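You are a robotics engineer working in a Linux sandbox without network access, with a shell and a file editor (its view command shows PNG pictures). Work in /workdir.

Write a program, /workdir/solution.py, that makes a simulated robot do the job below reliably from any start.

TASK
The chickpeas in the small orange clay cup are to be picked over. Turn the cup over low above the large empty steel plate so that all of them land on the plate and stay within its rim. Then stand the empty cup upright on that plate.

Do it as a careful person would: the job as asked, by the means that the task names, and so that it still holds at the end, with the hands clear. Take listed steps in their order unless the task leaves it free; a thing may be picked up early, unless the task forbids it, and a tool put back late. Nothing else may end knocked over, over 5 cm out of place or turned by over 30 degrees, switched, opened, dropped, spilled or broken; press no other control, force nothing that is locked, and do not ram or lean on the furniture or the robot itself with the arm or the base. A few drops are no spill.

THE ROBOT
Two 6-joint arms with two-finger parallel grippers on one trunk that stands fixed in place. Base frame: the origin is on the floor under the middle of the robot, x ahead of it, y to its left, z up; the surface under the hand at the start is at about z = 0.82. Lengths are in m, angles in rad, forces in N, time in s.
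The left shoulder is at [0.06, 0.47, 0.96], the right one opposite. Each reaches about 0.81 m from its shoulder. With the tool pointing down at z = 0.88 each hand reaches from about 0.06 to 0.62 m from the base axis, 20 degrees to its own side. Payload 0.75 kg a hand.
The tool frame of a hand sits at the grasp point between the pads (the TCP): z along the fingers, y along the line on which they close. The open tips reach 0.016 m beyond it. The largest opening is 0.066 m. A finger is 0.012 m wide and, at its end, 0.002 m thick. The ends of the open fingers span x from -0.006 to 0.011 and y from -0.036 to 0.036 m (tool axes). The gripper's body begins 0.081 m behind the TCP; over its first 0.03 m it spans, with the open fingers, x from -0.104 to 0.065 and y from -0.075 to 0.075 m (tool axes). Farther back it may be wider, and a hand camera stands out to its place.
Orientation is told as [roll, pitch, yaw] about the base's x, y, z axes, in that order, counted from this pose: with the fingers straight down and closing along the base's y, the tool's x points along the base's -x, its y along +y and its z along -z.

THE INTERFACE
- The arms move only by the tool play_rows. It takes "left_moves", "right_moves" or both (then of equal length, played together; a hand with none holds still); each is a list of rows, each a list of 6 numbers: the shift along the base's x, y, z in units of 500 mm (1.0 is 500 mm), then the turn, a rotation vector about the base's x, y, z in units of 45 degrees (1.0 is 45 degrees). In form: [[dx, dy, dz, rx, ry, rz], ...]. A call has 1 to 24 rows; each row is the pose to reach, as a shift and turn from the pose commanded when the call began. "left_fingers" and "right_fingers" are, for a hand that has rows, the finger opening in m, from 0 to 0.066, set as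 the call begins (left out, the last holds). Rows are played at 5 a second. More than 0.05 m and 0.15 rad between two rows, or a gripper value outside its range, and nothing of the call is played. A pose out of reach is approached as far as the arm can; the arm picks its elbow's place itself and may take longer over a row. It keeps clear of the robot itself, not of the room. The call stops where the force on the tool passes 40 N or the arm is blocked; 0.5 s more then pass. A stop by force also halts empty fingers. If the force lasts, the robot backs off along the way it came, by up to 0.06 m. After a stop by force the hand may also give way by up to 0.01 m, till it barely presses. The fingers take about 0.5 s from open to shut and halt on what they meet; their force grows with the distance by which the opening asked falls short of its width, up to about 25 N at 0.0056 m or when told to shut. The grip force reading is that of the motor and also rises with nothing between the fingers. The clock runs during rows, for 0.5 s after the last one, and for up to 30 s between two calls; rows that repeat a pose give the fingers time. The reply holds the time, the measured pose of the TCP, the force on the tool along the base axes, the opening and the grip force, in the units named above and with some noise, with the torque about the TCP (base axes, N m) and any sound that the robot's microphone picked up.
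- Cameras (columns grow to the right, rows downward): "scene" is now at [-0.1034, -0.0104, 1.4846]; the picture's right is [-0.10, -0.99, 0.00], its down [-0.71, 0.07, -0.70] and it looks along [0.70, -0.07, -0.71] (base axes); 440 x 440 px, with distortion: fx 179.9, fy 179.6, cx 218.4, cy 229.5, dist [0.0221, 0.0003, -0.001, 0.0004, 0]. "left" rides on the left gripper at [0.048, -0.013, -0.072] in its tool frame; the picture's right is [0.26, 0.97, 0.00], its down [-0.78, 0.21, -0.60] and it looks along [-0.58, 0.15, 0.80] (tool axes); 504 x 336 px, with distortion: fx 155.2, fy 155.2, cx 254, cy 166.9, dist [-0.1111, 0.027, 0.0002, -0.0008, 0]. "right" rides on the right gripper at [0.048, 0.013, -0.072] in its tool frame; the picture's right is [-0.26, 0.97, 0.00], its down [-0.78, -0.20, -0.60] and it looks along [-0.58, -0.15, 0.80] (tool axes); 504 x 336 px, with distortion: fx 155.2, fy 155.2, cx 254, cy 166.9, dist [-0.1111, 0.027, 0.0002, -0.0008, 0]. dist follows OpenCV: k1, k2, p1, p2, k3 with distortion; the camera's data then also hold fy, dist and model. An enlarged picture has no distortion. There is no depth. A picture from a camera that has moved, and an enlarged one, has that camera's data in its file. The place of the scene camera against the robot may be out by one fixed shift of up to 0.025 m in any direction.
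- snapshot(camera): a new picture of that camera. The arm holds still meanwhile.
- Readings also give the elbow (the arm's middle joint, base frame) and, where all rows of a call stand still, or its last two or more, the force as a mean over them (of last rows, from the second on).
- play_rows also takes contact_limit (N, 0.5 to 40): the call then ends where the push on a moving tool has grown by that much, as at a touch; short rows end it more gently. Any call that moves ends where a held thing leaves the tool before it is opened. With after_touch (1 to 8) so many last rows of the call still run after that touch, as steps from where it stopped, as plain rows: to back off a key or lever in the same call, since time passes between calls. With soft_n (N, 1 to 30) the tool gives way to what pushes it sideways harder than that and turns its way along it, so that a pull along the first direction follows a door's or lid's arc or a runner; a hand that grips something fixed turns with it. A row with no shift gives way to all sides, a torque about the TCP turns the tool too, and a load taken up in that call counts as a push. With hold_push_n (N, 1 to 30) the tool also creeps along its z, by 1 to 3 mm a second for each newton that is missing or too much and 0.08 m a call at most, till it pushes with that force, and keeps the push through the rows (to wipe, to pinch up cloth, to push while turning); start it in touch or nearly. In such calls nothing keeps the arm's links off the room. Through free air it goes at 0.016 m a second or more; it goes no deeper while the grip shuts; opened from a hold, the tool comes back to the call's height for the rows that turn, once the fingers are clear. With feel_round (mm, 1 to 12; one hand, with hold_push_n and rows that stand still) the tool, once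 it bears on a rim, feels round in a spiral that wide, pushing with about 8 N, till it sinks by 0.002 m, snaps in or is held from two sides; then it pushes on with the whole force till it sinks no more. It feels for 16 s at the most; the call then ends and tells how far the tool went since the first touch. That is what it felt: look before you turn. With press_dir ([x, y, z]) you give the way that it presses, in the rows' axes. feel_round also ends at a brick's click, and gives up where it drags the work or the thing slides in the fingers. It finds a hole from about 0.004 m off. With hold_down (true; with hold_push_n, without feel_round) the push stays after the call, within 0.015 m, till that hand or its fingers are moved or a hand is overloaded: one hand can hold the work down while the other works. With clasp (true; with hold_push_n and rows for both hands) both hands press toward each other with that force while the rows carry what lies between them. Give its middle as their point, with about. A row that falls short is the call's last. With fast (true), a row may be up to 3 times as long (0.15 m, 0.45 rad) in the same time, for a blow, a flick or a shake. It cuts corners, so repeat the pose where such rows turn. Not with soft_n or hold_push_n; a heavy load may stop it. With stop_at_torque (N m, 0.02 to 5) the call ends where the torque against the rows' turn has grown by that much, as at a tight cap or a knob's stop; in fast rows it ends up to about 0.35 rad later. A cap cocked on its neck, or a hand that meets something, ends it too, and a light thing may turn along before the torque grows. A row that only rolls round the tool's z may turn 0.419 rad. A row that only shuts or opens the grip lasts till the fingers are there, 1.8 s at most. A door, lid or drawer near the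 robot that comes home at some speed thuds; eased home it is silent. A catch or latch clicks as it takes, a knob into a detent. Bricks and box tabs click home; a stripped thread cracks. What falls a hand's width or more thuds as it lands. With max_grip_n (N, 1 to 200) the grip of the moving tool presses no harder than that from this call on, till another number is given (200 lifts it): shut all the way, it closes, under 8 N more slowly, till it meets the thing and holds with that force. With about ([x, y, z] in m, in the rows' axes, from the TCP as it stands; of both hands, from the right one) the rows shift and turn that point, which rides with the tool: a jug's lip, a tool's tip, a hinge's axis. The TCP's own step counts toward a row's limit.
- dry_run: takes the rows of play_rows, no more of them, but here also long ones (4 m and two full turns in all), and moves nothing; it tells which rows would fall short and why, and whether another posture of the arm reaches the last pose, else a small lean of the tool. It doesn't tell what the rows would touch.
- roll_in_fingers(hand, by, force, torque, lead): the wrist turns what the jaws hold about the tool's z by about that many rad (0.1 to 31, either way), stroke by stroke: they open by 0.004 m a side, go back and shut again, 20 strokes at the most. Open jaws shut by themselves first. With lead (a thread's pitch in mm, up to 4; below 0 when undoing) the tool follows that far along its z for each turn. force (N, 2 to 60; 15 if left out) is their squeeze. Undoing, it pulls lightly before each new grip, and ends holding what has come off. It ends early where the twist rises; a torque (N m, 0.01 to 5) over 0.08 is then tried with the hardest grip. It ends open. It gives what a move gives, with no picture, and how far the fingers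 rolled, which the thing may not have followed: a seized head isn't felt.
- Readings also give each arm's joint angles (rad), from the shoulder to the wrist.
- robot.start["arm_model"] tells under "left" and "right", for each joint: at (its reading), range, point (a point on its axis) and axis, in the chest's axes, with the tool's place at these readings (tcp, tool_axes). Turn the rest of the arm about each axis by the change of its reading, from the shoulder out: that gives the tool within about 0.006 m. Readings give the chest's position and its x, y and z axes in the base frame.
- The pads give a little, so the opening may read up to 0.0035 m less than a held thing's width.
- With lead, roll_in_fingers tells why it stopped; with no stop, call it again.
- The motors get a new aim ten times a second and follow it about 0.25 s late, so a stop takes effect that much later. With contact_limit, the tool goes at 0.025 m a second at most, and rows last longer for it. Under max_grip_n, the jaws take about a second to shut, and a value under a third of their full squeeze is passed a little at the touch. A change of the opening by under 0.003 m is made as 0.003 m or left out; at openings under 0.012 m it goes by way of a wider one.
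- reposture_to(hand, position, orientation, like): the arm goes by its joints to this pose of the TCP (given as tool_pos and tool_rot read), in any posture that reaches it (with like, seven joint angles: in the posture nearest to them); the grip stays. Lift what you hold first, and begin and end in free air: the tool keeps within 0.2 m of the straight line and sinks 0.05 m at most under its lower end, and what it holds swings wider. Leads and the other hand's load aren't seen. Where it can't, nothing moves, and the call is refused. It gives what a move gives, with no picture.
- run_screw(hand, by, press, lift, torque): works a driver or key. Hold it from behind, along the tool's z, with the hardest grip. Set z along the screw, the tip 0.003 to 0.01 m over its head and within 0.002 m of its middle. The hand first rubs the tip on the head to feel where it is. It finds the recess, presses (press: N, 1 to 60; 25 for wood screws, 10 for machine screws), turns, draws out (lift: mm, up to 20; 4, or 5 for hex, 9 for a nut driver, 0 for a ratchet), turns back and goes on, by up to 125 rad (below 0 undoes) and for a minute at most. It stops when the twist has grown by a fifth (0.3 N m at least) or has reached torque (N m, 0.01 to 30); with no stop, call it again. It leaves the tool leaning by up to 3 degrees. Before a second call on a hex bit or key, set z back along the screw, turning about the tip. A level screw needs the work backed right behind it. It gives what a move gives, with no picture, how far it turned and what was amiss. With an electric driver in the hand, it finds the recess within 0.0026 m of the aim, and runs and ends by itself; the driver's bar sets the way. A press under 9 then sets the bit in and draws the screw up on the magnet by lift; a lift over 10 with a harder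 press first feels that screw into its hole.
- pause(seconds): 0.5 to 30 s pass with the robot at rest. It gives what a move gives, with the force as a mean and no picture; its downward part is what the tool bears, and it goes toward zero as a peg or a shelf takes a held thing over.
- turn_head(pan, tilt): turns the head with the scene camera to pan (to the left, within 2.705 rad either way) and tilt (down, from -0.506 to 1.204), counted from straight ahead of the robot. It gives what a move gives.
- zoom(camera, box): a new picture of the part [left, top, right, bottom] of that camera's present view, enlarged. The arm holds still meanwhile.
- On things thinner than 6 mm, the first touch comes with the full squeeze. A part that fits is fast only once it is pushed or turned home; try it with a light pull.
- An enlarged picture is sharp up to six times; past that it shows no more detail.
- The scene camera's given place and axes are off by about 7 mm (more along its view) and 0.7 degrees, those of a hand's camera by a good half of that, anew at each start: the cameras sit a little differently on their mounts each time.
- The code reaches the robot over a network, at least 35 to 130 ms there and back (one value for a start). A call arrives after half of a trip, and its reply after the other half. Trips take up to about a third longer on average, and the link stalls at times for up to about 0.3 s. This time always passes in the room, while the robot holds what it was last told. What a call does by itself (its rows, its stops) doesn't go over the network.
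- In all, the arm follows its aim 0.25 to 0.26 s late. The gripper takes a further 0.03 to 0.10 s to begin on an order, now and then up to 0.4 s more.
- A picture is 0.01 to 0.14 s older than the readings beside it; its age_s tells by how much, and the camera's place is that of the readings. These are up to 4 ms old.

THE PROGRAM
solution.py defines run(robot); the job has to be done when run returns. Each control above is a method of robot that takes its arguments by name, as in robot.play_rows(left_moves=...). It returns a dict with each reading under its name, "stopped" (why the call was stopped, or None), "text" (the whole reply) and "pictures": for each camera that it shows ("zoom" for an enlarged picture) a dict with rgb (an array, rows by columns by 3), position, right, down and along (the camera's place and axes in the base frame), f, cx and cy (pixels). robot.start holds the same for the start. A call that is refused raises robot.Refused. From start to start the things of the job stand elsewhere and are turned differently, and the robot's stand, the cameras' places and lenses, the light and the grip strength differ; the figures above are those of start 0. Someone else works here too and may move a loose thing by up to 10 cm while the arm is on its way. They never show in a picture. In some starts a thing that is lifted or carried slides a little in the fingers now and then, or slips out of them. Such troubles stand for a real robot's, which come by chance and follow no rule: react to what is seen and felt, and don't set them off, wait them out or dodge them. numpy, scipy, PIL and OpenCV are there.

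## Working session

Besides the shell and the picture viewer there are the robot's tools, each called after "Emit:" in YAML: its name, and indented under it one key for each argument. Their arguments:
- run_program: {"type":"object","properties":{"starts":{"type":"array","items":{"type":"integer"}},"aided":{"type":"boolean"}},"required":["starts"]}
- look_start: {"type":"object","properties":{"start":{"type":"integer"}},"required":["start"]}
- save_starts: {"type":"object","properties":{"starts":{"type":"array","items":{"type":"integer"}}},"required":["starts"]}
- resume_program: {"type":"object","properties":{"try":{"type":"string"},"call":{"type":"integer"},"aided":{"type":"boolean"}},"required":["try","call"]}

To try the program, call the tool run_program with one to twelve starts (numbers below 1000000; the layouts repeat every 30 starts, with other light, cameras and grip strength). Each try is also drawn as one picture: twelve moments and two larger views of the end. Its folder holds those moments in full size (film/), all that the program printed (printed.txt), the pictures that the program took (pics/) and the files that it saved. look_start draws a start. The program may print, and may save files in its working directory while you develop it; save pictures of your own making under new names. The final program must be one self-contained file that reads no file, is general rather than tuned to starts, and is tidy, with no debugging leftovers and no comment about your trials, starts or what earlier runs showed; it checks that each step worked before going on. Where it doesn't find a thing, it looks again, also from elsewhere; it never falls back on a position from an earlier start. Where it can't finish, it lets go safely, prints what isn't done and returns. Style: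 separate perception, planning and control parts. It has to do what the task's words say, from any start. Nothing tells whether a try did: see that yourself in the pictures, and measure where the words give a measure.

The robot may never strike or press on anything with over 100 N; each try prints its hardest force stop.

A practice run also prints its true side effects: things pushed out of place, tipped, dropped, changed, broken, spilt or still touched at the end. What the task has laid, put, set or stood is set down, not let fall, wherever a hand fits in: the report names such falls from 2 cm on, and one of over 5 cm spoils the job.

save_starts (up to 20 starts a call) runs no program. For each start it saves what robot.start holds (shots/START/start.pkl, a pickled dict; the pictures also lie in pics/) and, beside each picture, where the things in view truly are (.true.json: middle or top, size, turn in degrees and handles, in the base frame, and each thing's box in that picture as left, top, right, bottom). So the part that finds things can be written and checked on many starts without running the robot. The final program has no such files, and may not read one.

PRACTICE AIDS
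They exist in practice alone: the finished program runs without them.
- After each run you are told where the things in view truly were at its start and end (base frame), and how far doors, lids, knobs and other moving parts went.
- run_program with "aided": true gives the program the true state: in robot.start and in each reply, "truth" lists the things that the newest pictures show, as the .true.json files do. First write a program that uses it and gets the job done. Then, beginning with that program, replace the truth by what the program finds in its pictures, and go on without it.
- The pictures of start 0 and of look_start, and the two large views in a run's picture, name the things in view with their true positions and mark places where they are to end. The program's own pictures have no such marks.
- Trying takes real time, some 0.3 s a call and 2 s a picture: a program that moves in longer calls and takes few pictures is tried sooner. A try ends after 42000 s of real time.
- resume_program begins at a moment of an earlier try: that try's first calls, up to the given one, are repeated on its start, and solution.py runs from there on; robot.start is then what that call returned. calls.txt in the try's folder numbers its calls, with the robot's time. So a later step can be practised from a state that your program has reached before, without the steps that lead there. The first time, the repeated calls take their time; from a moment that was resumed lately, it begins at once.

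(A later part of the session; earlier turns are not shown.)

Emit:
run_program:
  starts: [1,3,7,9,12,18,19,10]

```text
start 1: the program ran to its end; ended at 85 s after 70 calls; force stops 0; side effects: none; picture: runs/009_start1/film.png
truly, at the start (base frame, m): clay cup middle [0.446, -0.247, 0.855], turned 70.0 degrees; thali plate middle [0.439, 0.072, 0.833], turned 84.0 degrees; puri press lid middle [0.551, -0.34, 0.857], turned to -0.0 degrees (shut 0.0, open 105.0)
truly, at the end (base frame, m): clay cup middle [0.49, 0.09, 0.859], turned 132.0 degrees; thali plate middle [0.439, 0.072, 0.833], turned 84.0 degrees; dough ball middle [0.45, -0.59, 0.839]; thali plate middle [0.45, -0.62, 0.833], turned -180.0 degrees; dough ball middle [0.45, -0.65, 0.839]; puri press lid middle [0.551, -0.34, 0.857], turned to -0.0 degrees (shut 0.0, open 105.0)
truly, parts that move: puri press lid turns from 0 (shut) to 105 (open) degrees: -0 at the start, -0 to -0 on the way, -0 at the end; churn crank turns from 0 (shut) to 360 (open) degrees: -0 at the start, -0 to -0 on the way, -0 at the end; churn paddle turns from 0 (shut) to 360 (open) degrees: -0 at the start, -0 to -0 on the way, -0 at the end; churn head slides from 0 (shut) to 140 (open) mm: -0 at the start, -0 to -0 on the way, -0 at the end; hand mill crank turns from 0 (shut) to 360 (open) degrees: -0 at the start, -0 to -0 on the way, -0 at the end; utensil drawer slides from 0 (shut) to 336 (open) mm: 0 at the start, 0 to 0 on the way, 0 at the end; masala drawer slides from 0 (shut) to 336 (open) mm: 0 at the start, 0 to 0 on the way, 0 at the end
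Done.

start 3: the program ran to its end; ended at 88 s after 71 calls; force stops 0; side effects: none; picture: runs/009_start3/film.png
truly, at the start (base frame, m): clay cup middle [0.476, -0.252, 0.855], turned -83.0 degrees; thali plate middle [0.467, 0.103, 0.833], turned 86.0 degrees; puri press lid middle [0.601, -0.34, 0.857], turned to -0.0 degrees (shut 0.0, open 105.0)
truly, at the end (base frame, m): clay cup middle [0.517, 0.069, 0.859], turned -33.0 degrees; thali plate middle [0.467, 0.103, 0.833], turned 86.0 degrees; dough ball middle [0.5, -0.59, 0.839]; thali plate middle [0.5, -0.62, 0.833], turned 180.0 degrees; dough ball middle [0.5, -0.65, 0.839]; puri press lid middle [0.601, -0.34, 0.857], turned to -0.0 degrees (shut 0.0, open 105.0)
truly, parts that move: puri press lid turns from 0 (shut) to 105 (open) degrees: -0 at the start, -0 to -0 on the way, -0 at the end; churn paddle turns from 0 (shut) to 360 (open) degrees: -0 at the start, -0 to -0 on the way, -0 at the end; churn crank turns from 0 (shut) to 360 (open) degrees: -0 at the start, -0 to -0 on the way, -0 at the end; churn head slides from 0 (shut) to 140 (open) mm: -0 at the start, -0 to -0 on the way, -0 at the end; utensil drawer slides from 0 (shut) to 336 (open) mm: 0 at the start, 0 to 0 on the way, 0 at the end; hand mill crank turns from 0 (shut) to 360 (open) degrees: -0 at the start, -0 to -0 on the way, -0 at the end; masala drawer slides from 0 (shut) to 336 (open) mm: 0 at the start, 0 to 0 on the way, 0 at the end
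Done.

start 7: the program ran to its end; ended at 126 s after 109 calls; force stops 0; side effects: none; picture: runs/009_start7/film.png
truly, at the start (base frame, m): clay cup middle [0.413, -0.181, 0.855], turned -95.0 degrees; thali plate middle [0.408, 0.293, 0.833], turned 2.0 degrees; puri press lid middle [0.551, -0.29, 0.857], turned to -0.0 degrees (shut 0.0, open 105.0); hand mill crank middle [0.64, 0.316, 0.898], turned to -0.0 degrees (shut 0.0, open 360.0)
truly, at the end (base frame, m): clay cup middle [0.457, 0.292, 0.859], turned -42.0 degrees; thali plate middle [0.408, 0.293, 0.833], turned 2.0 degrees; dough ball middle [0.45, -0.54, 0.839]; thali plate middle [0.45, -0.57, 0.833], turned 180.0 degrees; dough ball middle [0.45, -0.6, 0.839]; puri press lid middle [0.551, -0.29, 0.857], turned to -0.0 degrees (shut 0.0, open 105.0); hand mill crank middle [0.64, 0.316, 0.898], turned to -0.0 degrees (shut 0.0, open 360.0)
truly, parts that move: puri press lid turns from 0 (shut) to 105 (open) degrees: -0 at the start, -0 to -0 on the way, -0 at the end; hand mill crank turns from 0 (shut) to 360 (open) degrees: -0 at the start, -0 to -0 on the way, -0 at the end; utensil drawer slides from 0 (shut) to 336 (open) mm: 0 at the start, 0 to 0 on the way, 0 at the end; churn paddle turns from 0 (shut) to 360 (open) degrees: -0 at the start, -0 to -0 on the way, -0 at the end; churn crank turns from 0 (shut) to 360 (open) degrees: -0 at the start, -0 to -0 on the way, -0 at the end; churn head slides from 0 (shut) to 140 (open) mm: -0 at the start, -0 to -0 on the way, -0 at the end; masala drawer slides from 0 (shut) to 336 (open) mm: 0 at the start, 0 to 0 on the way, 0 at the end
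Done.

start 9: the program ran to its end; ended at 92 s after 73 calls; force stops 0; side effects: none; picture: runs/009_start9/film.png
truly, at the start (base frame, m): clay cup middle [0.495, -0.183, 0.855], turned 126.0 degrees; thali plate middle [0.412, 0.129, 0.833], turned -83.0 degrees; puri press lid middle [0.551, -0.29, 0.857], turned to -0.0 degrees (shut 0.0, open 105.0)
truly, at the end (base frame, m): clay cup middle [0.451, 0.129, 0.859], turned -161.0 degrees; thali plate middle [0.412, 0.129, 0.833], turned -83.0 degrees; dough ball middle [0.45, -0.54, 0.839]; thali plate middle [0.45, -0.57, 0.833], turned 180.0 degrees; dough ball middle [0.45, -0.6, 0.839]; puri press lid middle [0.551, -0.29, 0.857], turned to -0.0 degrees (shut 0.0, open 105.0); hand mill crank middle [0.64, 0.316, 0.898], turned to -0.0 degrees (shut 0.0, open 360.0)
truly, parts that move: puri press lid turns from 0 (shut) to 105 (open) degrees: -0 at the start, -0 to -0 on the way, -0 at the end; hand mill crank turns from 0 (shut) to 360 (open) degrees: -0 at the start, -0 to -0 on the way, -0 at the end; churn crank turns from 0 (shut) to 360 (open) degrees: -0 at the start, -0 to -0 on the way, -0 at the end; churn paddle turns from 0 (shut) to 360 (open) degrees: -0 at the start, -0 to -0 on the way, -0 at the end; churn head slides from 0 (shut) to 140 (open) mm: -0 at the start, -0 to -0 on the way, -0 at the end; utensil drawer slides from 0 (shut) to 336 (open) mm: 0 at the start, 0 to 0 on the way, 0 at the end; masala drawer slides from 0 (shut) to 336 (open) mm: 0 at the start, 0 to 0 on the way, 0 at the end
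Done.

start 12: the program ran to its end; ended at 325 s after 304 calls; force stops 0; side effects: none; picture: runs/009_start12/film.png
truly, at the start (base frame, m): clay cup middle [0.466, -0.072, 0.855], turned -42.0 degrees; thali plate middle [0.484, 0.164, 0.833], turned 178.0 degrees; hand mill crank middle [0.69, 0.316, 0.898], turned to -0.0 degrees (shut 0.0, open 360.0); puri press lid middle [0.601, -0.29, 0.857], turned to -0.0 degrees (shut 0.0, open 105.0)
truly, at the end (base frame, m): clay cup middle [0.535, 0.182, 0.859], turned -98.0 degrees; thali plate middle [0.484, 0.164, 0.833], turned 178.0 degrees; churn pot middle [0.75, 0.05, 0.906], turned 180.0 degrees; churn paddle middle [0.75, 0.05, 0.889], turned to -0.0 degrees (shut 0.0, open 360.0); hand mill crank middle [0.69, 0.316, 0.898], turned to -0.0 degrees (shut 0.0, open 360.0); churn crank middle [0.78, -0.004, 1.022], turned to -0.0 degrees (shut 0.0, open 360.0); churn head middle [0.802, 0.05, 1.066], slid to -0.0 (shut 0.0, open 0.14); dough ball middle [0.5, -0.54, 0.839]; utensil drawer middle [0.543, -0.15, 0.679], slid to 0.0 (shut 0.0, open 0.336); thali plate middle [0.5, -0.57, 0.833], turned 180.0 degrees; dough ball middle [0.5, -0.6, 0.839]; masala drawer middle [0.544, 0.43, 0.679], slid to 0.0 (shut 0.0, open 0.336); puri press lid middle [0.601, -0.29, 0.857], turned to -0.0 degrees (shut 0.0, open 105.0)
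truly, parts that move: hand mill crank turns from 0 (shut) to 360 (open) degrees: -0 at the start, -0 to -0 on the way, -0 at the end; puri press lid turns from 0 (shut) to 105 (open) degrees: -0 at the start, -0 to -0 on the way, -0 at the end; churn paddle turns from 0 (shut) to 360 (open) degrees: -0 at the start, -0 to -0 on the way, -0 at the end; churn head slides from 0 (shut) to 140 (open) mm: -0 at the start, -0 to -0 on the way, -0 at the end; masala drawer slides from 0 (shut) to 336 (open) mm: 0 at the start, 0 to 0 on the way, 0 at the end; churn crank turns from 0 (shut) to 360 (open) degrees: -0 at the start, -0 to -0 on the way, -0 at the end; utensil drawer slides from 0 (shut) to 336 (open) mm: 0 at the start, 0 to 0 on the way, 0 at the end
Setback: a pose is out of the left arm's reach
Setback: a pose is out of the left arm's reach
Setback: a pose is out of the left arm's reach
Setback: a pose is out of the left arm's reach
Setback: a pose is out of the left arm's reach
Setback: a pose is out of the left arm's reach
Setback: a pose is out of the left arm's reach
Setback: a pose is out of the left arm's reach
Setback: a pose is out of the left arm's reach
Setback: a pose is out of the left arm's reach
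Setback: a pose is out of the left arm's reach
Setback: a pose is out of the left arm's reach
Not done: standing the cup on the plate

start 18: the program ran to its end; ended at 165 s after 151 calls; force stops 6, the hardest at 40 N; side effects: clay cup tipped; something was spilt; picture: runs/009_start18/film.png
truly, at the start (base frame, m): clay cup middle [0.487, -0.163, 0.855], turned 65.0 degrees; thali plate middle [0.491, 0.123, 0.833], turned 172.0 degrees; puri press lid middle [0.601, -0.29, 0.857], turned to -0.0 degrees (shut 0.0, open 105.0)
truly, at the end (base frame, m): clay cup middle [0.501, -0.059, 0.848], turned 107.0 degrees; thali plate middle [0.496, 0.103, 0.833], turned 172.0 degrees; dough ball middle [0.5, -0.54, 0.839]; thali plate middle [0.5, -0.57, 0.833], turned 180.0 degrees; dough ball middle [0.5, -0.6, 0.839]; puri press lid middle [0.601, -0.29, 0.857], turned to -0.0 degrees (shut 0.0, open 105.0)
truly, parts that move: puri press lid turns from 0 (shut) to 105 (open) degrees: -0 at the start, -0 to -0 on the way, -0 at the end; churn crank turns from 0 (shut) to 360 (open) degrees: -0 at the start, -0 to -0 on the way, -0 at the end; churn paddle turns from 0 (shut) to 360 (open) degrees: -0 at the start, -0 to -0 on the way, -0 at the end; utensil drawer slides from 0 (shut) to 336 (open) mm: 0 at the start, 0 to 0 on the way, 0 at the end; churn head slides from 0 (shut) to 140 (open) mm: -0 at the start, -0 to -0 on the way, -0 at the end; hand mill crank turns from 0 (shut) to 360 (open) degrees: -0 at the start, -0 to -0 on the way, -0 at the end; masala drawer slides from 0 (shut) to 336 (open) mm: 0 at the start, 0 to 0 on the way, 0 at the end
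Setback: the right arm stopped: stopped in row 2 (right hand): the force on the tool passed its limit at 40 N (the readings are from after the stop); the commanded pose is now the measured one
Setback: the right arm stopped: stopped in row 3 (right hand): the force on the tool passed its limit at 40 N (the readings are from after the stop); the commanded pose is now the measured one
Setback: the right arm stopped: stopped (right hand): the force on the tool passed its limit at 40 N (the readings are from after the stop); the commanded pose is now the measured one
Setback: the right arm stopped: stopped in row 2 (right hand): the force on the tool passed its limit at 40 N (the readings are from after the stop); the commanded pose is now the measured one
Setback: the right arm stopped: stopped in row 3 (right hand): the force on the tool passed its limit at 40 N (the readings are from after the stop); the commanded pose is now the measured one
Setback: the right arm stopped: stopped (right hand): the force on the tool passed its limit at 40 N (the readings are from after the stop); the commanded pose is now the measured one
Setback: the right arm stopped: stopped in row 9 (right hand): the held thing left the tool; the commanded pose is now the measured one
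Setback: the large plate and an upright cup are not both to be seen
Not done: standing the cup on the plate, pouring the chickpeas

start 19: the program ran to its end; ended at 104 s after 114 calls; force stops 0; side effects: clay cup tipped; spilled 7 ml or g; something was spilt; picture: runs/009_start19/film.png
truly, at the start (base frame, m): clay cup middle [0.431, -0.129, 0.855], turned -6.0 degrees; thali plate middle [0.427, 0.16, 0.833], turned -17.0 degrees; puri press lid middle [0.551, -0.29, 0.857], turned to -0.0 degrees (shut 0.0, open 105.0)
truly, at the end (base frame, m): clay cup middle [0.407, -0.113, 0.848], turned 45.0 degrees; thali plate middle [0.427, 0.16, 0.833], turned -17.0 degrees; dough ball middle [0.45, -0.54, 0.839]; thali plate middle [0.45, -0.57, 0.833], turned 180.0 degrees; dough ball middle [0.45, -0.6, 0.839]; puri press lid middle [0.551, -0.29, 0.857], turned to -0.0 degrees (shut 0.0, open 105.0); hand mill crank middle [0.64, 0.316, 0.898], turned to -0.0 degrees (shut 0.0, open 360.0)
truly, parts that move: puri press lid turns from 0 (shut) to 105 (open) degrees: -0 at the start, -0 to -0 on the way, -0 at the end; hand mill crank turns from 0 (shut) to 360 (open) degrees: -0 at the start, -0 to -0 on the way, -0 at the end; churn paddle turns from 0 (shut) to 360 (open) degrees: -0 at the start, -0 to -0 on the way, -0 at the end; churn head slides from 0 (shut) to 140 (open) mm: -0 at the start, -0 to -0 on the way, -0 at the end; churn crank turns from 0 (shut) to 360 (open) degrees: -0 at the start, -0 to -0 on the way, -0 at the end; masala drawer slides from 0 (shut) to 336 (open) mm: 0 at the start, 0 to 0 on the way, 0 at the end; utensil drawer slides from 0 (shut) to 336 (open) mm: 0 at the start, 0 to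 0 on the way, 0 at the end
Setback: the left arm stopped: stopped in row 5 (left hand): the held thing left the tool; the commanded pose is now the measured one
Setback: the large plate and an upright cup are not both to be seen
Setback: the large plate and an upright cup are not both to be seen
Setback: the large plate and an upright cup are not both to be seen
Setback: the large plate and an upright cup are not both to be seen
Setback: the large plate and an upright cup are not both to be seen
Not done: standing the cup on the plate, pouring the chickpeas

start 10: the program ran to its end; ended at 175 s after 148 calls; force stops 4, the hardest at 40 N; side effects: none; picture: runs/009_start10/film.png
truly, at the start (base frame, m): clay cup middle [0.537, -0.054, 0.855], turned 68.0 degrees; thali plate middle [0.396, 0.17, 0.833], turned -92.0 degrees; dough ball middle [0.45, -0.6, 0.839]; lime half middle [0.43, -0.77, 0.83], turned 180.0 degrees; thali plate middle [0.45, -0.57, 0.833], turned 180.0 degrees; lime half middle [0.43, -0.825, 0.83], turned 180.0 degrees; dough ball middle [0.45, -0.54, 0.839]; lime half middle [0.43, -0.88, 0.83], turned 180.0 degrees; lime press ram middle [0.68, -0.81, 1.072], slid to -0.0 (shut 0.0, open 0.064); steel tumbler middle [0.68, -0.59, 0.872], turned 180.0 degrees; hand mill crank middle [0.64, 0.316, 0.898], turned to -0.0 degrees (shut 0.0, open 360.0); bowl drawer middle [0.493, -0.73, 0.679], slid to 0.0 (shut 0.0, open 0.336); lime press lever middle [0.737, -0.846, 1.207], turned to -0.0 degrees (shut 0.0, open 85.0)
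truly, at the end (base frame, m): clay cup middle [0.447, 0.153, 0.859], turned 97.0 degrees; thali plate middle [0.41, 0.146, 0.833], turned -91.0 degrees; dough ball middle [0.45, -0.54, 0.839]; thali plate middle [0.45, -0.57, 0.833], turned 180.0 degrees; dough ball middle [0.45, -0.6, 0.839]; puri press lid middle [0.551, -0.29, 0.857], turned to -0.0 degrees (shut 0.0, open 105.0); hand mill crank middle [0.64, 0.316, 0.898], turned to -0.0 degrees (shut 0.0, open 360.0)
truly, parts that move: lime press ram slides from 0 (shut) to 64 (open) mm: -0 at the start, -0 to -0 on the way, -0 at the end; hand mill crank turns from 0 (shut) to 360 (open) degrees: -0 at the start, -0 to -0 on the way, -0 at the end; bowl drawer slides from 0 (shut) to 336 (open) mm: 0 at the start, 0 to 0 on the way, 0 at the end; lime press lever turns from 0 (shut) to 85 (open) degrees: -0 at the start, -0 to -0 on the way, -0 at the end; puri press lid turns from 0 (shut) to 105 (open) degrees: -0 at the start, -0 to -0 on the way, -0 at the end; churn paddle turns from 0 (shut) to 360 (open) degrees: -0 at the start, -0 to -0 on the way, -0 at the end; churn crank turns from 0 (shut) to 360 (open) degrees: -0 at the start, -0 to -0 on the way, -0 at the end; churn head slides from 0 (shut) to 140 (open) mm: -0 at the start, -0 to -0 on the way, -0 at the end
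Setback: the right arm stopped: stopped in row 9 (right hand): the force on the tool passed its limit at 40 N (the readings are from after the stop); the commanded pose is now the measured one
Setback: the right arm stopped: stopped in row 3 (right hand): the force on the tool passed its limit at 40 N (the readings are from after the stop); the commanded pose is now the measured one
Setback: the right arm stopped: stopped (right hand): the force on the tool passed its limit at 40 N (the readings are from after the stop); the commanded pose is now the measured one
Setback: the right arm stopped: stopped in row 4 (right hand): the force on the tool passed its limit at 40 N (the readings are from after the stop); the commanded pose is now the measured one
Setback: the large plate and an upright cup are not both to be seen
Done.
```

```bash
cd /workdir && ls && wc -l src/*.py && cat src/a_head.py
```

```text
__pycache__
dev
pics
runs
shots
solution.py
src
start0
summ.py
  177 src/a_head.py
  256 src/b_view.py
  227 src/c_hand.py
  196 src/d_plan.py
  116 src/e_control.py
  209 src/f_job.py
 1181 total
"""Turn a cup of chickpeas over above a steel plate, then stand it on that plate.

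The parts, in order: geometry, perception, planning, control and the job itself.
Lengths are in m and angles in rad.  A pose is a pair (position, rotation matrix).
"""
import copy
from dataclasses import dataclass

import cv2
import numpy as np
from scipy import ndimage
from scipy.optimize import least_squares
from scipy.spatial.transform import Rotation

UP = np.array([0.0, 0.0, 1.0])
COUNTER_Z = 0.82

CUP_PROFILE = ((0.0, 0.0178), (0.0304, 0.0299), (0.071, 0.0337))  # (height, radius)
CUP_HEIGHT, CUP_RADIUS = CUP_PROFILE[-1]
PLATE_RADIUS = 0.1275
PLATE_FLOOR_RADIUS = 0.114
PLATE_FLOOR_Z = COUNTER_Z + 0.004
PLATE_RIM_Z = COUNTER_Z + 0.026
PEA_SIZE = 0.009

OPEN = 0.066
TOOL_DOWN = np.diag([-1.0, 1.0, -1.0])  # the tool's axes at roll, pitch, yaw = 0


class Setback(Exception):
    """A step did not work out; the job goes on from a fresh look."""


# ---------------------------------------------------------------------- geometry

def turn(vector):
    return Rotation.from_rotvec(vector).as_matrix()


def turn_between(first, second):
    """The rotation vector, in outer axes, that takes one orientation to another."""
    return Rotation.from_matrix(second @ first.T).as_rotvec()


def about_y(angle):
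    c, s = np.cos(angle), np.sin(angle)
    return np.array([[c, 0.0, s], [0.0, 1.0, 0.0], [-s, 0.0, c]])


def about_z(angle):
    c, s = np.cos(angle), np.sin(angle)
    return np.array([[c, -s, 0.0], [s, c, 0.0], [0.0, 0.0, 1.0]])


def tool_axes(heading, pitch, roll=0.0):
    """Fingers along a heading, pitched down from level; at no roll the camera is below."""
    return about_z(heading) @ about_y(np.pi / 2 + pitch) @ about_z(roll)


def level(heading):
    return np.array([np.cos(heading), np.sin(heading), 0.0])


def bearing(vector):
    return np.arctan2(vector[1], vector[0])


def at_height(point, z):
    return np.array([point[0], point[1], z])


def apart(first, second):
    """The distance between points as seen from above."""
    return np.linalg.norm(np.asarray(first)[..., :2] - np.asarray(second)[..., :2], axis=-1)


def circle(radius, z, count=32):
    angles = np.linspace(0, 2 * np.pi, count, endpoint=False)
    return np.c_[radius * np.cos(angles), radius * np.sin(angles), np.full(count, z)]


def lattice(*axes):
    return np.stack(np.meshgrid(*axes, indexing="ij"), -1).reshape(-1, len(axes))


def span(half, step):
    return np.arange(-round(half / step), round(half / step) + 1) * step


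def placed(pose, points):
    return pose[0] + points @ pose[1].T


def compose(outer, inner):
    return outer[0] + outer[1] @ inner[0], outer[1] @ inner[1]


def inverse(pose):
    return -pose[1].T @ pose[0], pose[1].T


def shifted(pose, shift):
    return pose[0] + shift, pose[1]


def tilt_of(axes):
    return np.arccos(np.clip(axes[2, 2], -1, 1))


def straight(first, second, step, angle_step):
    """Poses along the straight way from one pose (left out) to another."""
    shift, rotation = second[0] - first[0], turn_between(first[1], second[1])
    count = max(1, int(np.ceil(max(np.linalg.norm(shift) / step,
                                   np.linalg.norm(rotation) / angle_step))))
    return [(first[0] + shift * k, turn(rotation * k) @ first[1])
            for k in np.arange(1, count + 1) / count]


def through(poses, step, angle_step):
    """Poses along straight ways from the first pose (left out) through the others."""
    return [pose for first, second in zip(poses, poses[1:])
            for pose in straight(first, second, step, angle_step)]


class Kinematics:
    """One arm: yaw, shoulder, elbow and a spherical wrist (roll, bend, roll)."""

    MOVING = [0, 1, 3, 4, 5, 6]

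    def __init__(self, start, side):
        model = start["arm_model"][side]
        points, axes = np.array(model["point"]), np.array(model["axis"])
        upper = points[3] - points[1]
        self.shoulder = points[1] + start["chest position"]
        self.upper_arm = np.linalg.norm(upper)
        self.forearm = np.linalg.norm(points[5] - points[3])
        self.hand = np.linalg.norm(model["tcp"] - points[5])
        self.crook = np.arctan2(upper @ np.cross(axes[1], UP), upper[2]) - model["at"][1]
        sense = np.sign(axes[0, 2])
        self.sense = np.array([sense, 1, 1, sense, 1, sense])
        self.limits = np.array(model["range"])[self.MOVING]

    def from_reading(self, reading):
        return np.array(reading)[self.MOVING] * self.sense

    def to_reading(self, joints):
        return np.insert(joints * self.sense, 2, 0.0).tolist()

    def pose(self, joints):
        yaw = about_z(joints[0])
        upper = yaw @ about_y(joints[1] + self.crook)
        fore = yaw @ about_y(joints[1] + joints[2])
        axes = fore @ about_z(joints[3]) @ about_y(joints[4]) @ about_z(joints[5])
        return (self.shoulder + upper[:, 2] * self.upper_arm + fore[:, 2] * self.forearm
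                + axes[:, 2] * self.hand), axes

    def stretch(self, pose):
        """The wrist's distance from the shoulder as a share of the most it can be."""
        wrist = pose[0] - pose[1][:, 2] * self.hand
        return np.linalg.norm(wrist - self.shoulder) / (self.upper_arm + self.forearm)

    def joints(self, pose):
        """The elbow-up solution with the wrist bent forward, or None."""
        if not 0.2 < self.stretch(pose) < 0.996:
            return None
        wrist = pose[0] - pose[1][:, 2] * self.hand - self.shoulder
        a, b, d = self.upper_arm, self.forearm, np.linalg.norm(wrist)
        yaw, slant = bearing(wrist), np.arccos(wrist[2] / d)
        shoulder = slant - np.arccos((a * a + d * d - b * b) / (2 * a * d)) - self.crook
        fore = slant + np.arccos((b * b + d * d - a * a) / (2 * b * d))
        rest = (about_z(yaw) @ about_y(fore)).T @ pose[1]
        joints = np.array([yaw, shoulder, fore - shoulder, bearing(rest[:, 2]), tilt_of(rest),
                           np.arctan2(rest[2, 1], -rest[2, 0])])
        inside = (joints > self.limits[:, 0] + 0.04) & (joints < self.limits[:, 1] - 0.04)
        return joints if inside.all() else None
```

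```bash
cd /workdir && cat src/d_plan.py src/e_control.py
```

```text
# ---------------------------------------------------------------------- planning

GRASP_PITCH = np.radians(36)
GRASP_HEIGHT = 0.036  # of the TCP over the cup's foot
GRASP_DEPTH = 0.003  # of the TCP beyond the cup's axis
STAND_OFFS = (0.06, 0.035, 0.018)
CARRY_Z = PLATE_RIM_Z + 0.018  # of the cup's foot
POUR_GAP = 0.02  # between the cup and the plate's floor
HEADINGS = np.arange(-1.9, 1.91, 0.1)

HAND = np.array([(x, side * y, z) for side in (1, -1) for x, y, z in (
    (0.010, 0.036, 0.016),  # fingertips
    (0.018, 0.053, -0.030), (0.020, 0.075, -0.055),  # backs of the fingers
    (0.056, 0.025, -0.068), (0.065, 0.025, -0.085),  # camera
    (0.030, 0.075, -0.081), (0.030, 0.075, -0.111), (-0.030, 0.075, -0.081),  # rail
    (-0.102, 0.021, -0.096), (-0.111, 0.021, -0.117))])  # bracket on the back
LOWER_HAND = HAND[HAND[:, 0] > 0]


def grasp_pose(foot, heading, stand_off=0.0, rise=0.0):
    return (foot + level(heading) * (GRASP_DEPTH - stand_off) + UP * (GRASP_HEIGHT + rise),
            tool_axes(heading, GRASP_PITCH))


USUAL_GRIP = inverse(grasp_pose(np.zeros(3), 0.0))  # the cup's pose in the tool's axes


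def holding_pose(grip, foot, heading):
    """The tool's pose with which the held cup is upright with its foot at a place."""
    axis = grip[1][:, 2]
    axes = tool_axes(heading, np.arctan2(-axis[2], -axis[0]))
    return foot - axes @ grip[0], axes


def viewing_pose(kinematics, thing, choices):
    """The first of the choices (distance short of a thing, rise, pitch) that is in reach."""
    heading = bearing(thing - kinematics.shoulder)
    for back, rise, pitch in choices:
        pose = (thing - level(heading) * back + UP * rise, tool_axes(heading, pitch))
        if strain(kinematics, [pose]) < 0.6:
            return pose
    return None


PLATE_VIEWS = [(back, 0.19, 1.55 - 2 * back) for back in (0.09, 0.12, 0.15, 0.18, 0.21, 0.24)]
CUP_VIEWS = [(0.13, 0.185, 1.2), (0.16, 0.185, 1.1), (0.19, 0.185, 1.0)]
INSIDE_VIEWS = [(-0.035, 0.17, 1.57), (-0.02, 0.15, 1.5)]


def approach_poses(foot, heading):
    """Down to the first stand-off, by way of a place that gives a good view of the cup."""
    return [(foot - level(heading) * 0.09 + UP * 0.18, tool_axes(heading, 1.0)),
            grasp_pose(foot, heading, 0.08, 0.085), grasp_pose(foot, heading, STAND_OFFS[0])]


def turning_poses(grip, spot, heading, sense):
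    """Roll the cup over, then level the hand to turn it further; all as low as is safe."""
    upright = np.arcsin(-holding_pose(grip, spot, heading)[1][2, 2])
    steps = [(roll, upright + (GRASP_PITCH - upright) * roll / np.pi)
             for roll in np.linspace(0, np.pi, 13)]
    steps += [(np.pi, pitch) for pitch in np.linspace(GRASP_PITCH, 0.1, 6)[1:]]
    poses = []
    for roll, pitch in steps:
        axes = tool_axes(heading, pitch, sense * roll)
        cup_below = -(placed(grip, CUP_CORNERS) @ axes[2]).min()
        hand_below = -(HAND @ axes[2]).min()
        cup_clears = np.interp(roll, [0, np.pi / 2], [CARRY_Z, PLATE_FLOOR_Z + POUR_GAP])
        height = max(cup_clears + cup_below, PLATE_RIM_Z + 0.016 + hand_below)
        poses.append((at_height(spot, height), axes))
    return poses


def strain(kinematics, poses):
    """How near a path comes to the arm's limits: 0 well inside, infinite beyond."""
    path = []
    for pose in poses:
        joints = kinematics.joints(pose)
        if joints is None or joints[4] < 0.3 or (path and np.abs(joints - path[-1]).max() > 1.6):
            return np.inf
        path.append(joints)
    bend = min(joints[4] for joints in path)
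    stretch = max(kinematics.stretch(pose) for pose in poses)
    if stretch > 0.99:
        return np.inf
    return max(0.0, 0.55 - bend) / 0.25 + max(0.0, stretch - 0.95) / 0.04


def rim_crowding(poses, plate):
    """How near the hand comes to the plate's rim: 0 well clear, over 3 touching."""
    points = np.concatenate([placed(pose, LOWER_HAND) for pose in poses])
    beside = np.maximum(np.abs(apart(points, plate) - (PLATE_RADIUS - 0.004)) - 0.012, 0.0)
    above = points[:, 2] - PLATE_RIM_Z
    gap = np.where(beside > 0, np.hypot(beside, np.maximum(above, 0.0)), above)
    return 3 * max(0.0, 1 - gap.min() / 0.015) ** 2


def reaching_cost(kinematics, foot, heading, plate, clutter):
    """The cost of having the hand at a cup on the counter, and of the way there."""
    low = [grasp_pose(foot, heading, back) for back in (*STAND_OFFS, 0.0)]
    cost = strain(kinematics, approach_poses(foot, heading) + low)
    if np.isinf(cost):
        return cost
    clearance = clutter.clearance(np.concatenate([placed(pose, LOWER_HAND) for pose in low]))
    crowding = (np.maximum(0.0, 1 - clearance / 0.03) ** 2).sum() / len(low)
    return cost + crowding + rim_crowding(low, plate)


def cheapest(options):
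    """Of (cost, ...) tuples the cheapest with a finite cost, or None."""
    return min((each for each in options if np.isfinite(each[0])), key=lambda each: each[0],
               default=None)


def plan_grasp(kinematics, foot, plate, clutter, onward):
    """(cost, heading) of the best grasp from which the arm can go on to a pose, or None."""
    def cost(heading):
        reaching = reaching_cost(kinematics, foot, heading, plate, clutter)
        if np.isinf(reaching):
            return reaching
        lifted = grasp_pose(at_height(foot, CARRY_Z), heading)
        return (reaching + 0.5 * strain(kinematics, straight(lifted, onward, 0.04, 0.2))
                + 0.2 * abs(heading - bearing(onward[1][:, 2])))

    return cheapest((cost(heading), heading) for heading in HEADINGS)


def plan_pour(kinematics, plate, grip, coming_from=None):
    """(cost, poses) of the best way to turn the cup over above the plate, or None.
    The peas land in a patch behind the TCP, which is to lie short of the plate's middle."""
    best = None
    sense = np.sign(kinematics.shoulder[1])
    for beyond, aside in sorted(lattice([0.0, 0.01, 0.02], span(0.03, 0.01)),
                                key=lambda offset: np.hypot(offset[0] - 0.02, offset[1])):
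        off_middle = (np.hypot(beyond - 0.02, aside) / 0.02) ** 2
        if best and best[0] <= off_middle:
            break
        shape = turning_poses(grip, np.array([beyond, aside, 0.0]), 0.0, sense)
        for heading in HEADINGS[np.abs(HEADINGS) < 1.0]:
            poses = [compose((at_height(plate, 0.0), about_z(heading)), pose) for pose in shape]
            way = straight(coming_from, poses[0], 0.04, 0.2) if coming_from else []
            cost = off_middle + 0.3 * abs(heading) + strain(kinematics, way + poses)
            best = cheapest([(cost, poses)] + ([best] if best else []))
    return best


def aside_pose(kinematics, grip, plate, heading):
    """Hold the cup beside the plate, where the head sees all of the plate."""
    side = np.sign(kinematics.shoulder[1])
    foot = at_height(plate, CARRY_Z) + [0.0, side * (PLATE_RADIUS + 0.07), 0.0]
    here = holding_pose(grip, at_height(plate, CARRY_Z), heading)
    poses = [holding_pose(grip, foot, each) for each in HEADINGS if -0.15 < side * each < 0.65
             or abs(each - heading) < 0.3]
    best = cheapest((strain(kinematics, straight(here, pose, 0.04, 0.2))
                     + abs(bearing(pose[1][:, 2])), pose) for pose in poses)


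def plan_stand(kinematics, plate, peas, grip, coming_from):
    """(cost, foot, heading) for standing the cup on a free part of the plate, or None."""
    feet = at_height(plate, PLATE_FLOOR_Z) + lattice(span(0.08, 0.01), span(0.08, 0.01), [0.0])
    feet = feet[apart(feet, plate) < 0.081]
    room = apart(feet[:, None], peas).min(1, initial=1.0) - CUP_PROFILE[0][1]
    costs = 4 * np.maximum(0.0, 1 - room / 0.03) ** 2 + (apart(feet, plate) / 0.07) ** 2
    best = None
    for index in np.argsort(costs):
        if best and best[0] <= costs[index] + 0.5:
            break
        for heading in HEADINGS[np.abs(HEADINGS) < 1.25][::2]:
            above = holding_pose(grip, at_height(feet[index], CARRY_Z), heading)
            down = holding_pose(grip, feet[index], heading)
            low = [shifted(down, -level(heading) * back) for back in (0.0, 0.015, 0.03)]
            cost = costs[index] + strain(kinematics, [above] + low)
            if np.isfinite(cost):
                cost += rim_crowding(low, plate)
                cost += 0.5 * strain(kinematics, straight(coming_from, above, 0.05, 0.25))
            best = cheapest([(cost, feet[index], heading)] + ([best] if best else []))
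    return best


def plan_handover(giver, taker, cup, plate, clutter, onward):
    """(cost, foot, heading) for standing the cup on the counter where the other arm can
    take it and go on to a pose, or None."""
    best = None
    feet = at_height(cup, COUNTER_Z) + lattice(span(0.21, 0.03), span(0.3, 0.03), [0.0])
    for foot in feet[apart(feet, plate) > PLATE_RADIUS + 0.055]:
        if not clutter.is_bare(foot + np.r_[circle(0.025, 0.0, 8), circle(0.05, 0.0, 16)]):
            continue
        taking = plan_grasp(taker, foot, plate, clutter, onward)
        if taking is None:
            continue
        for heading in HEADINGS[::2]:
            cost = taking[0] + reaching_cost(giver, foot, heading, plate, clutter)
            best = cheapest([(cost + 3 * apart(foot, cup), foot, heading)] + ([best] if best else []))
    return best


# ----------------------------------------------------------------------- control

class Arm:
    """Moves one arm.  Its poses are true ones, as far as the offsets are known."""

    SAG = np.array([0.0, 0.022, 0.007, 0.0, 0.0, 0.0])
    FRICTION = np.array([0.004, 0.017, 0.007, 0.009, 0.005, 0.007])

    def __init__(self, robot, side):
        self.robot, self.side = robot, side
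        self.kinematics = Kinematics(robot.start, side)
        self.offsets = np.zeros(6)  # true joint angles less their readings
        self.lag = np.array([self.SAG + self.FRICTION, self.SAG - self.FRICTION])
        self.way = np.zeros(6, int)  # each joint's last way: 0 backward, 1 forward
        self.read(robot.start)
        self.command = self.joints

    @property
    def pose(self):
        return self.kinematics.pose(self.joints + self.offsets)

    @property
    def heading(self):
        return bearing(self.pose[1][:, 2])

    def read(self, reply):
        self.joints = self.kinematics.from_reading(reply[self.side + "_joint angles"])
        self.gap = reply[self.side + "_finger_gap"]

    def joints_for(self, pose):
        joints = self.kinematics.joints(pose)
        if joints is None:
            raise Setback(f"a pose is out of the {self.side} arm's reach")
        return joints - self.offsets

    def swing_to(self, pose):
        """Go by the joints, through free air, into the posture that all paths assume."""
        joints = self.joints_for(pose)
        position, axes = self.kinematics.pose(joints)
        reply = self.robot.reposture_to(
            hand=self.side, position=position.tolist(), like=self.kinematics.to_reading(joints),
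            orientation=Rotation.from_matrix(axes @ TOOL_DOWN).as_euler("xyz").tolist())
        self.way, self.command = (joints > self.joints).astype(int), joints
        self.take(reply)

    def take(self, reply):
        self.read(reply)
        if reply["stopped"] or "out of reach" in reply["text"]:
            self.command = self.joints
            raise Setback(f"the {self.side} arm stopped: {reply['stopped'] or 'out of reach'}")

    def play(self, commands, **options):
        """Play joint commands as rows, in as few calls as may be."""
        poses = through([self.kinematics.pose(each) for each in (self.command, *commands)],
                        0.045, 0.14)
        origin = self.kinematics.pose(self.command)
        for first in range(0, len(poses), 22):
            part = poses[first:first + 22]
            rows = [[*(position - origin[0]) / 0.5, *turn_between(origin[1], axes) / (np.pi / 4)]
                    for position, axes in part]
            self.take(self.robot.play_rows(**{self.side + "_moves": np.array(rows).tolist()},
                                           **options))
            origin = part[-1]
        self.command = commands[-1]

    def move(self, *poses, step=0.025, angle_step=0.1, in_touch=False):
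        """Follow straight ways through the poses.  The commands lead each joint by what
        sag and friction hold it back, which is learnt anew from every free move."""
        path = through([self.pose, *poses], step, angle_step)
        for part in np.array_split(np.arange(len(path)), -(-len(path) // 16)):
            start, old_way, mark, commands = self.joints, self.way, self.joints, []
            for index in part:
                joints = self.joints_for(path[index])
                moves = np.abs(joints - mark) > 0.0015
                self.way = np.where(moves, joints > mark, self.way).astype(int)
                mark = np.where(moves, joints, mark)
                commands.append(joints - np.choose(self.way, self.lag))
            self.play(commands + commands[-1:] * int(part[-1] == len(path) - 1))
            if not in_touch:
                surprise = self.joints - self.command - np.choose(self.way, self.lag)
                affected = (np.arange(2)[:, None] == self.way) | (self.way == old_way)
                self.lag += surprise * affected * (mark != start)

    def reach(self, *poses, within=0.004, **pace):
        """Move, then correct what is left over."""
        self.move(*poses, **pace)
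        for _ in range(3):
            if np.linalg.norm(self.pose[0] - poses[-1][0]) < within:
                break
            self.move(poses[-1])

    def set_fingers(self, opening):
        self.play([self.command] * 4, **{self.side + "_fingers": opening})

    def lower_onto(self, pose):
        """Sink to about this pose until what the hand holds stands, then stop pressing."""
        for depth in (0.007, 0.013, 0.02):
            self.move(shifted(pose, -UP * depth), step=0.004, in_touch=True)
            if self.pose[0][2] > pose[0][2] - depth + 0.0045:
                self.play([self.joints - np.choose(self.way, self.lag)] * 2)
                return
        raise Setback("the cup did not come to stand")

    def back_off(self):
        """Draw the open fingers back from round a cup, and up."""
        behind = -level(self.heading)
        self.move(shifted(self.pose, behind * 0.03 + UP * 0.008), step=0.008)
        self.move(shifted(self.pose, behind * 0.04 + UP * 0.07), step=0.02)

    def park(self):
        pose = (at_height([0.29, 0.45 * np.sign(self.kinematics.shoulder[1])], 1.13),
                tool_axes(0.0, 1.45))
        if np.linalg.norm(self.pose[0] - pose[0]) > 0.04:
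            self.swing_to(pose)
```

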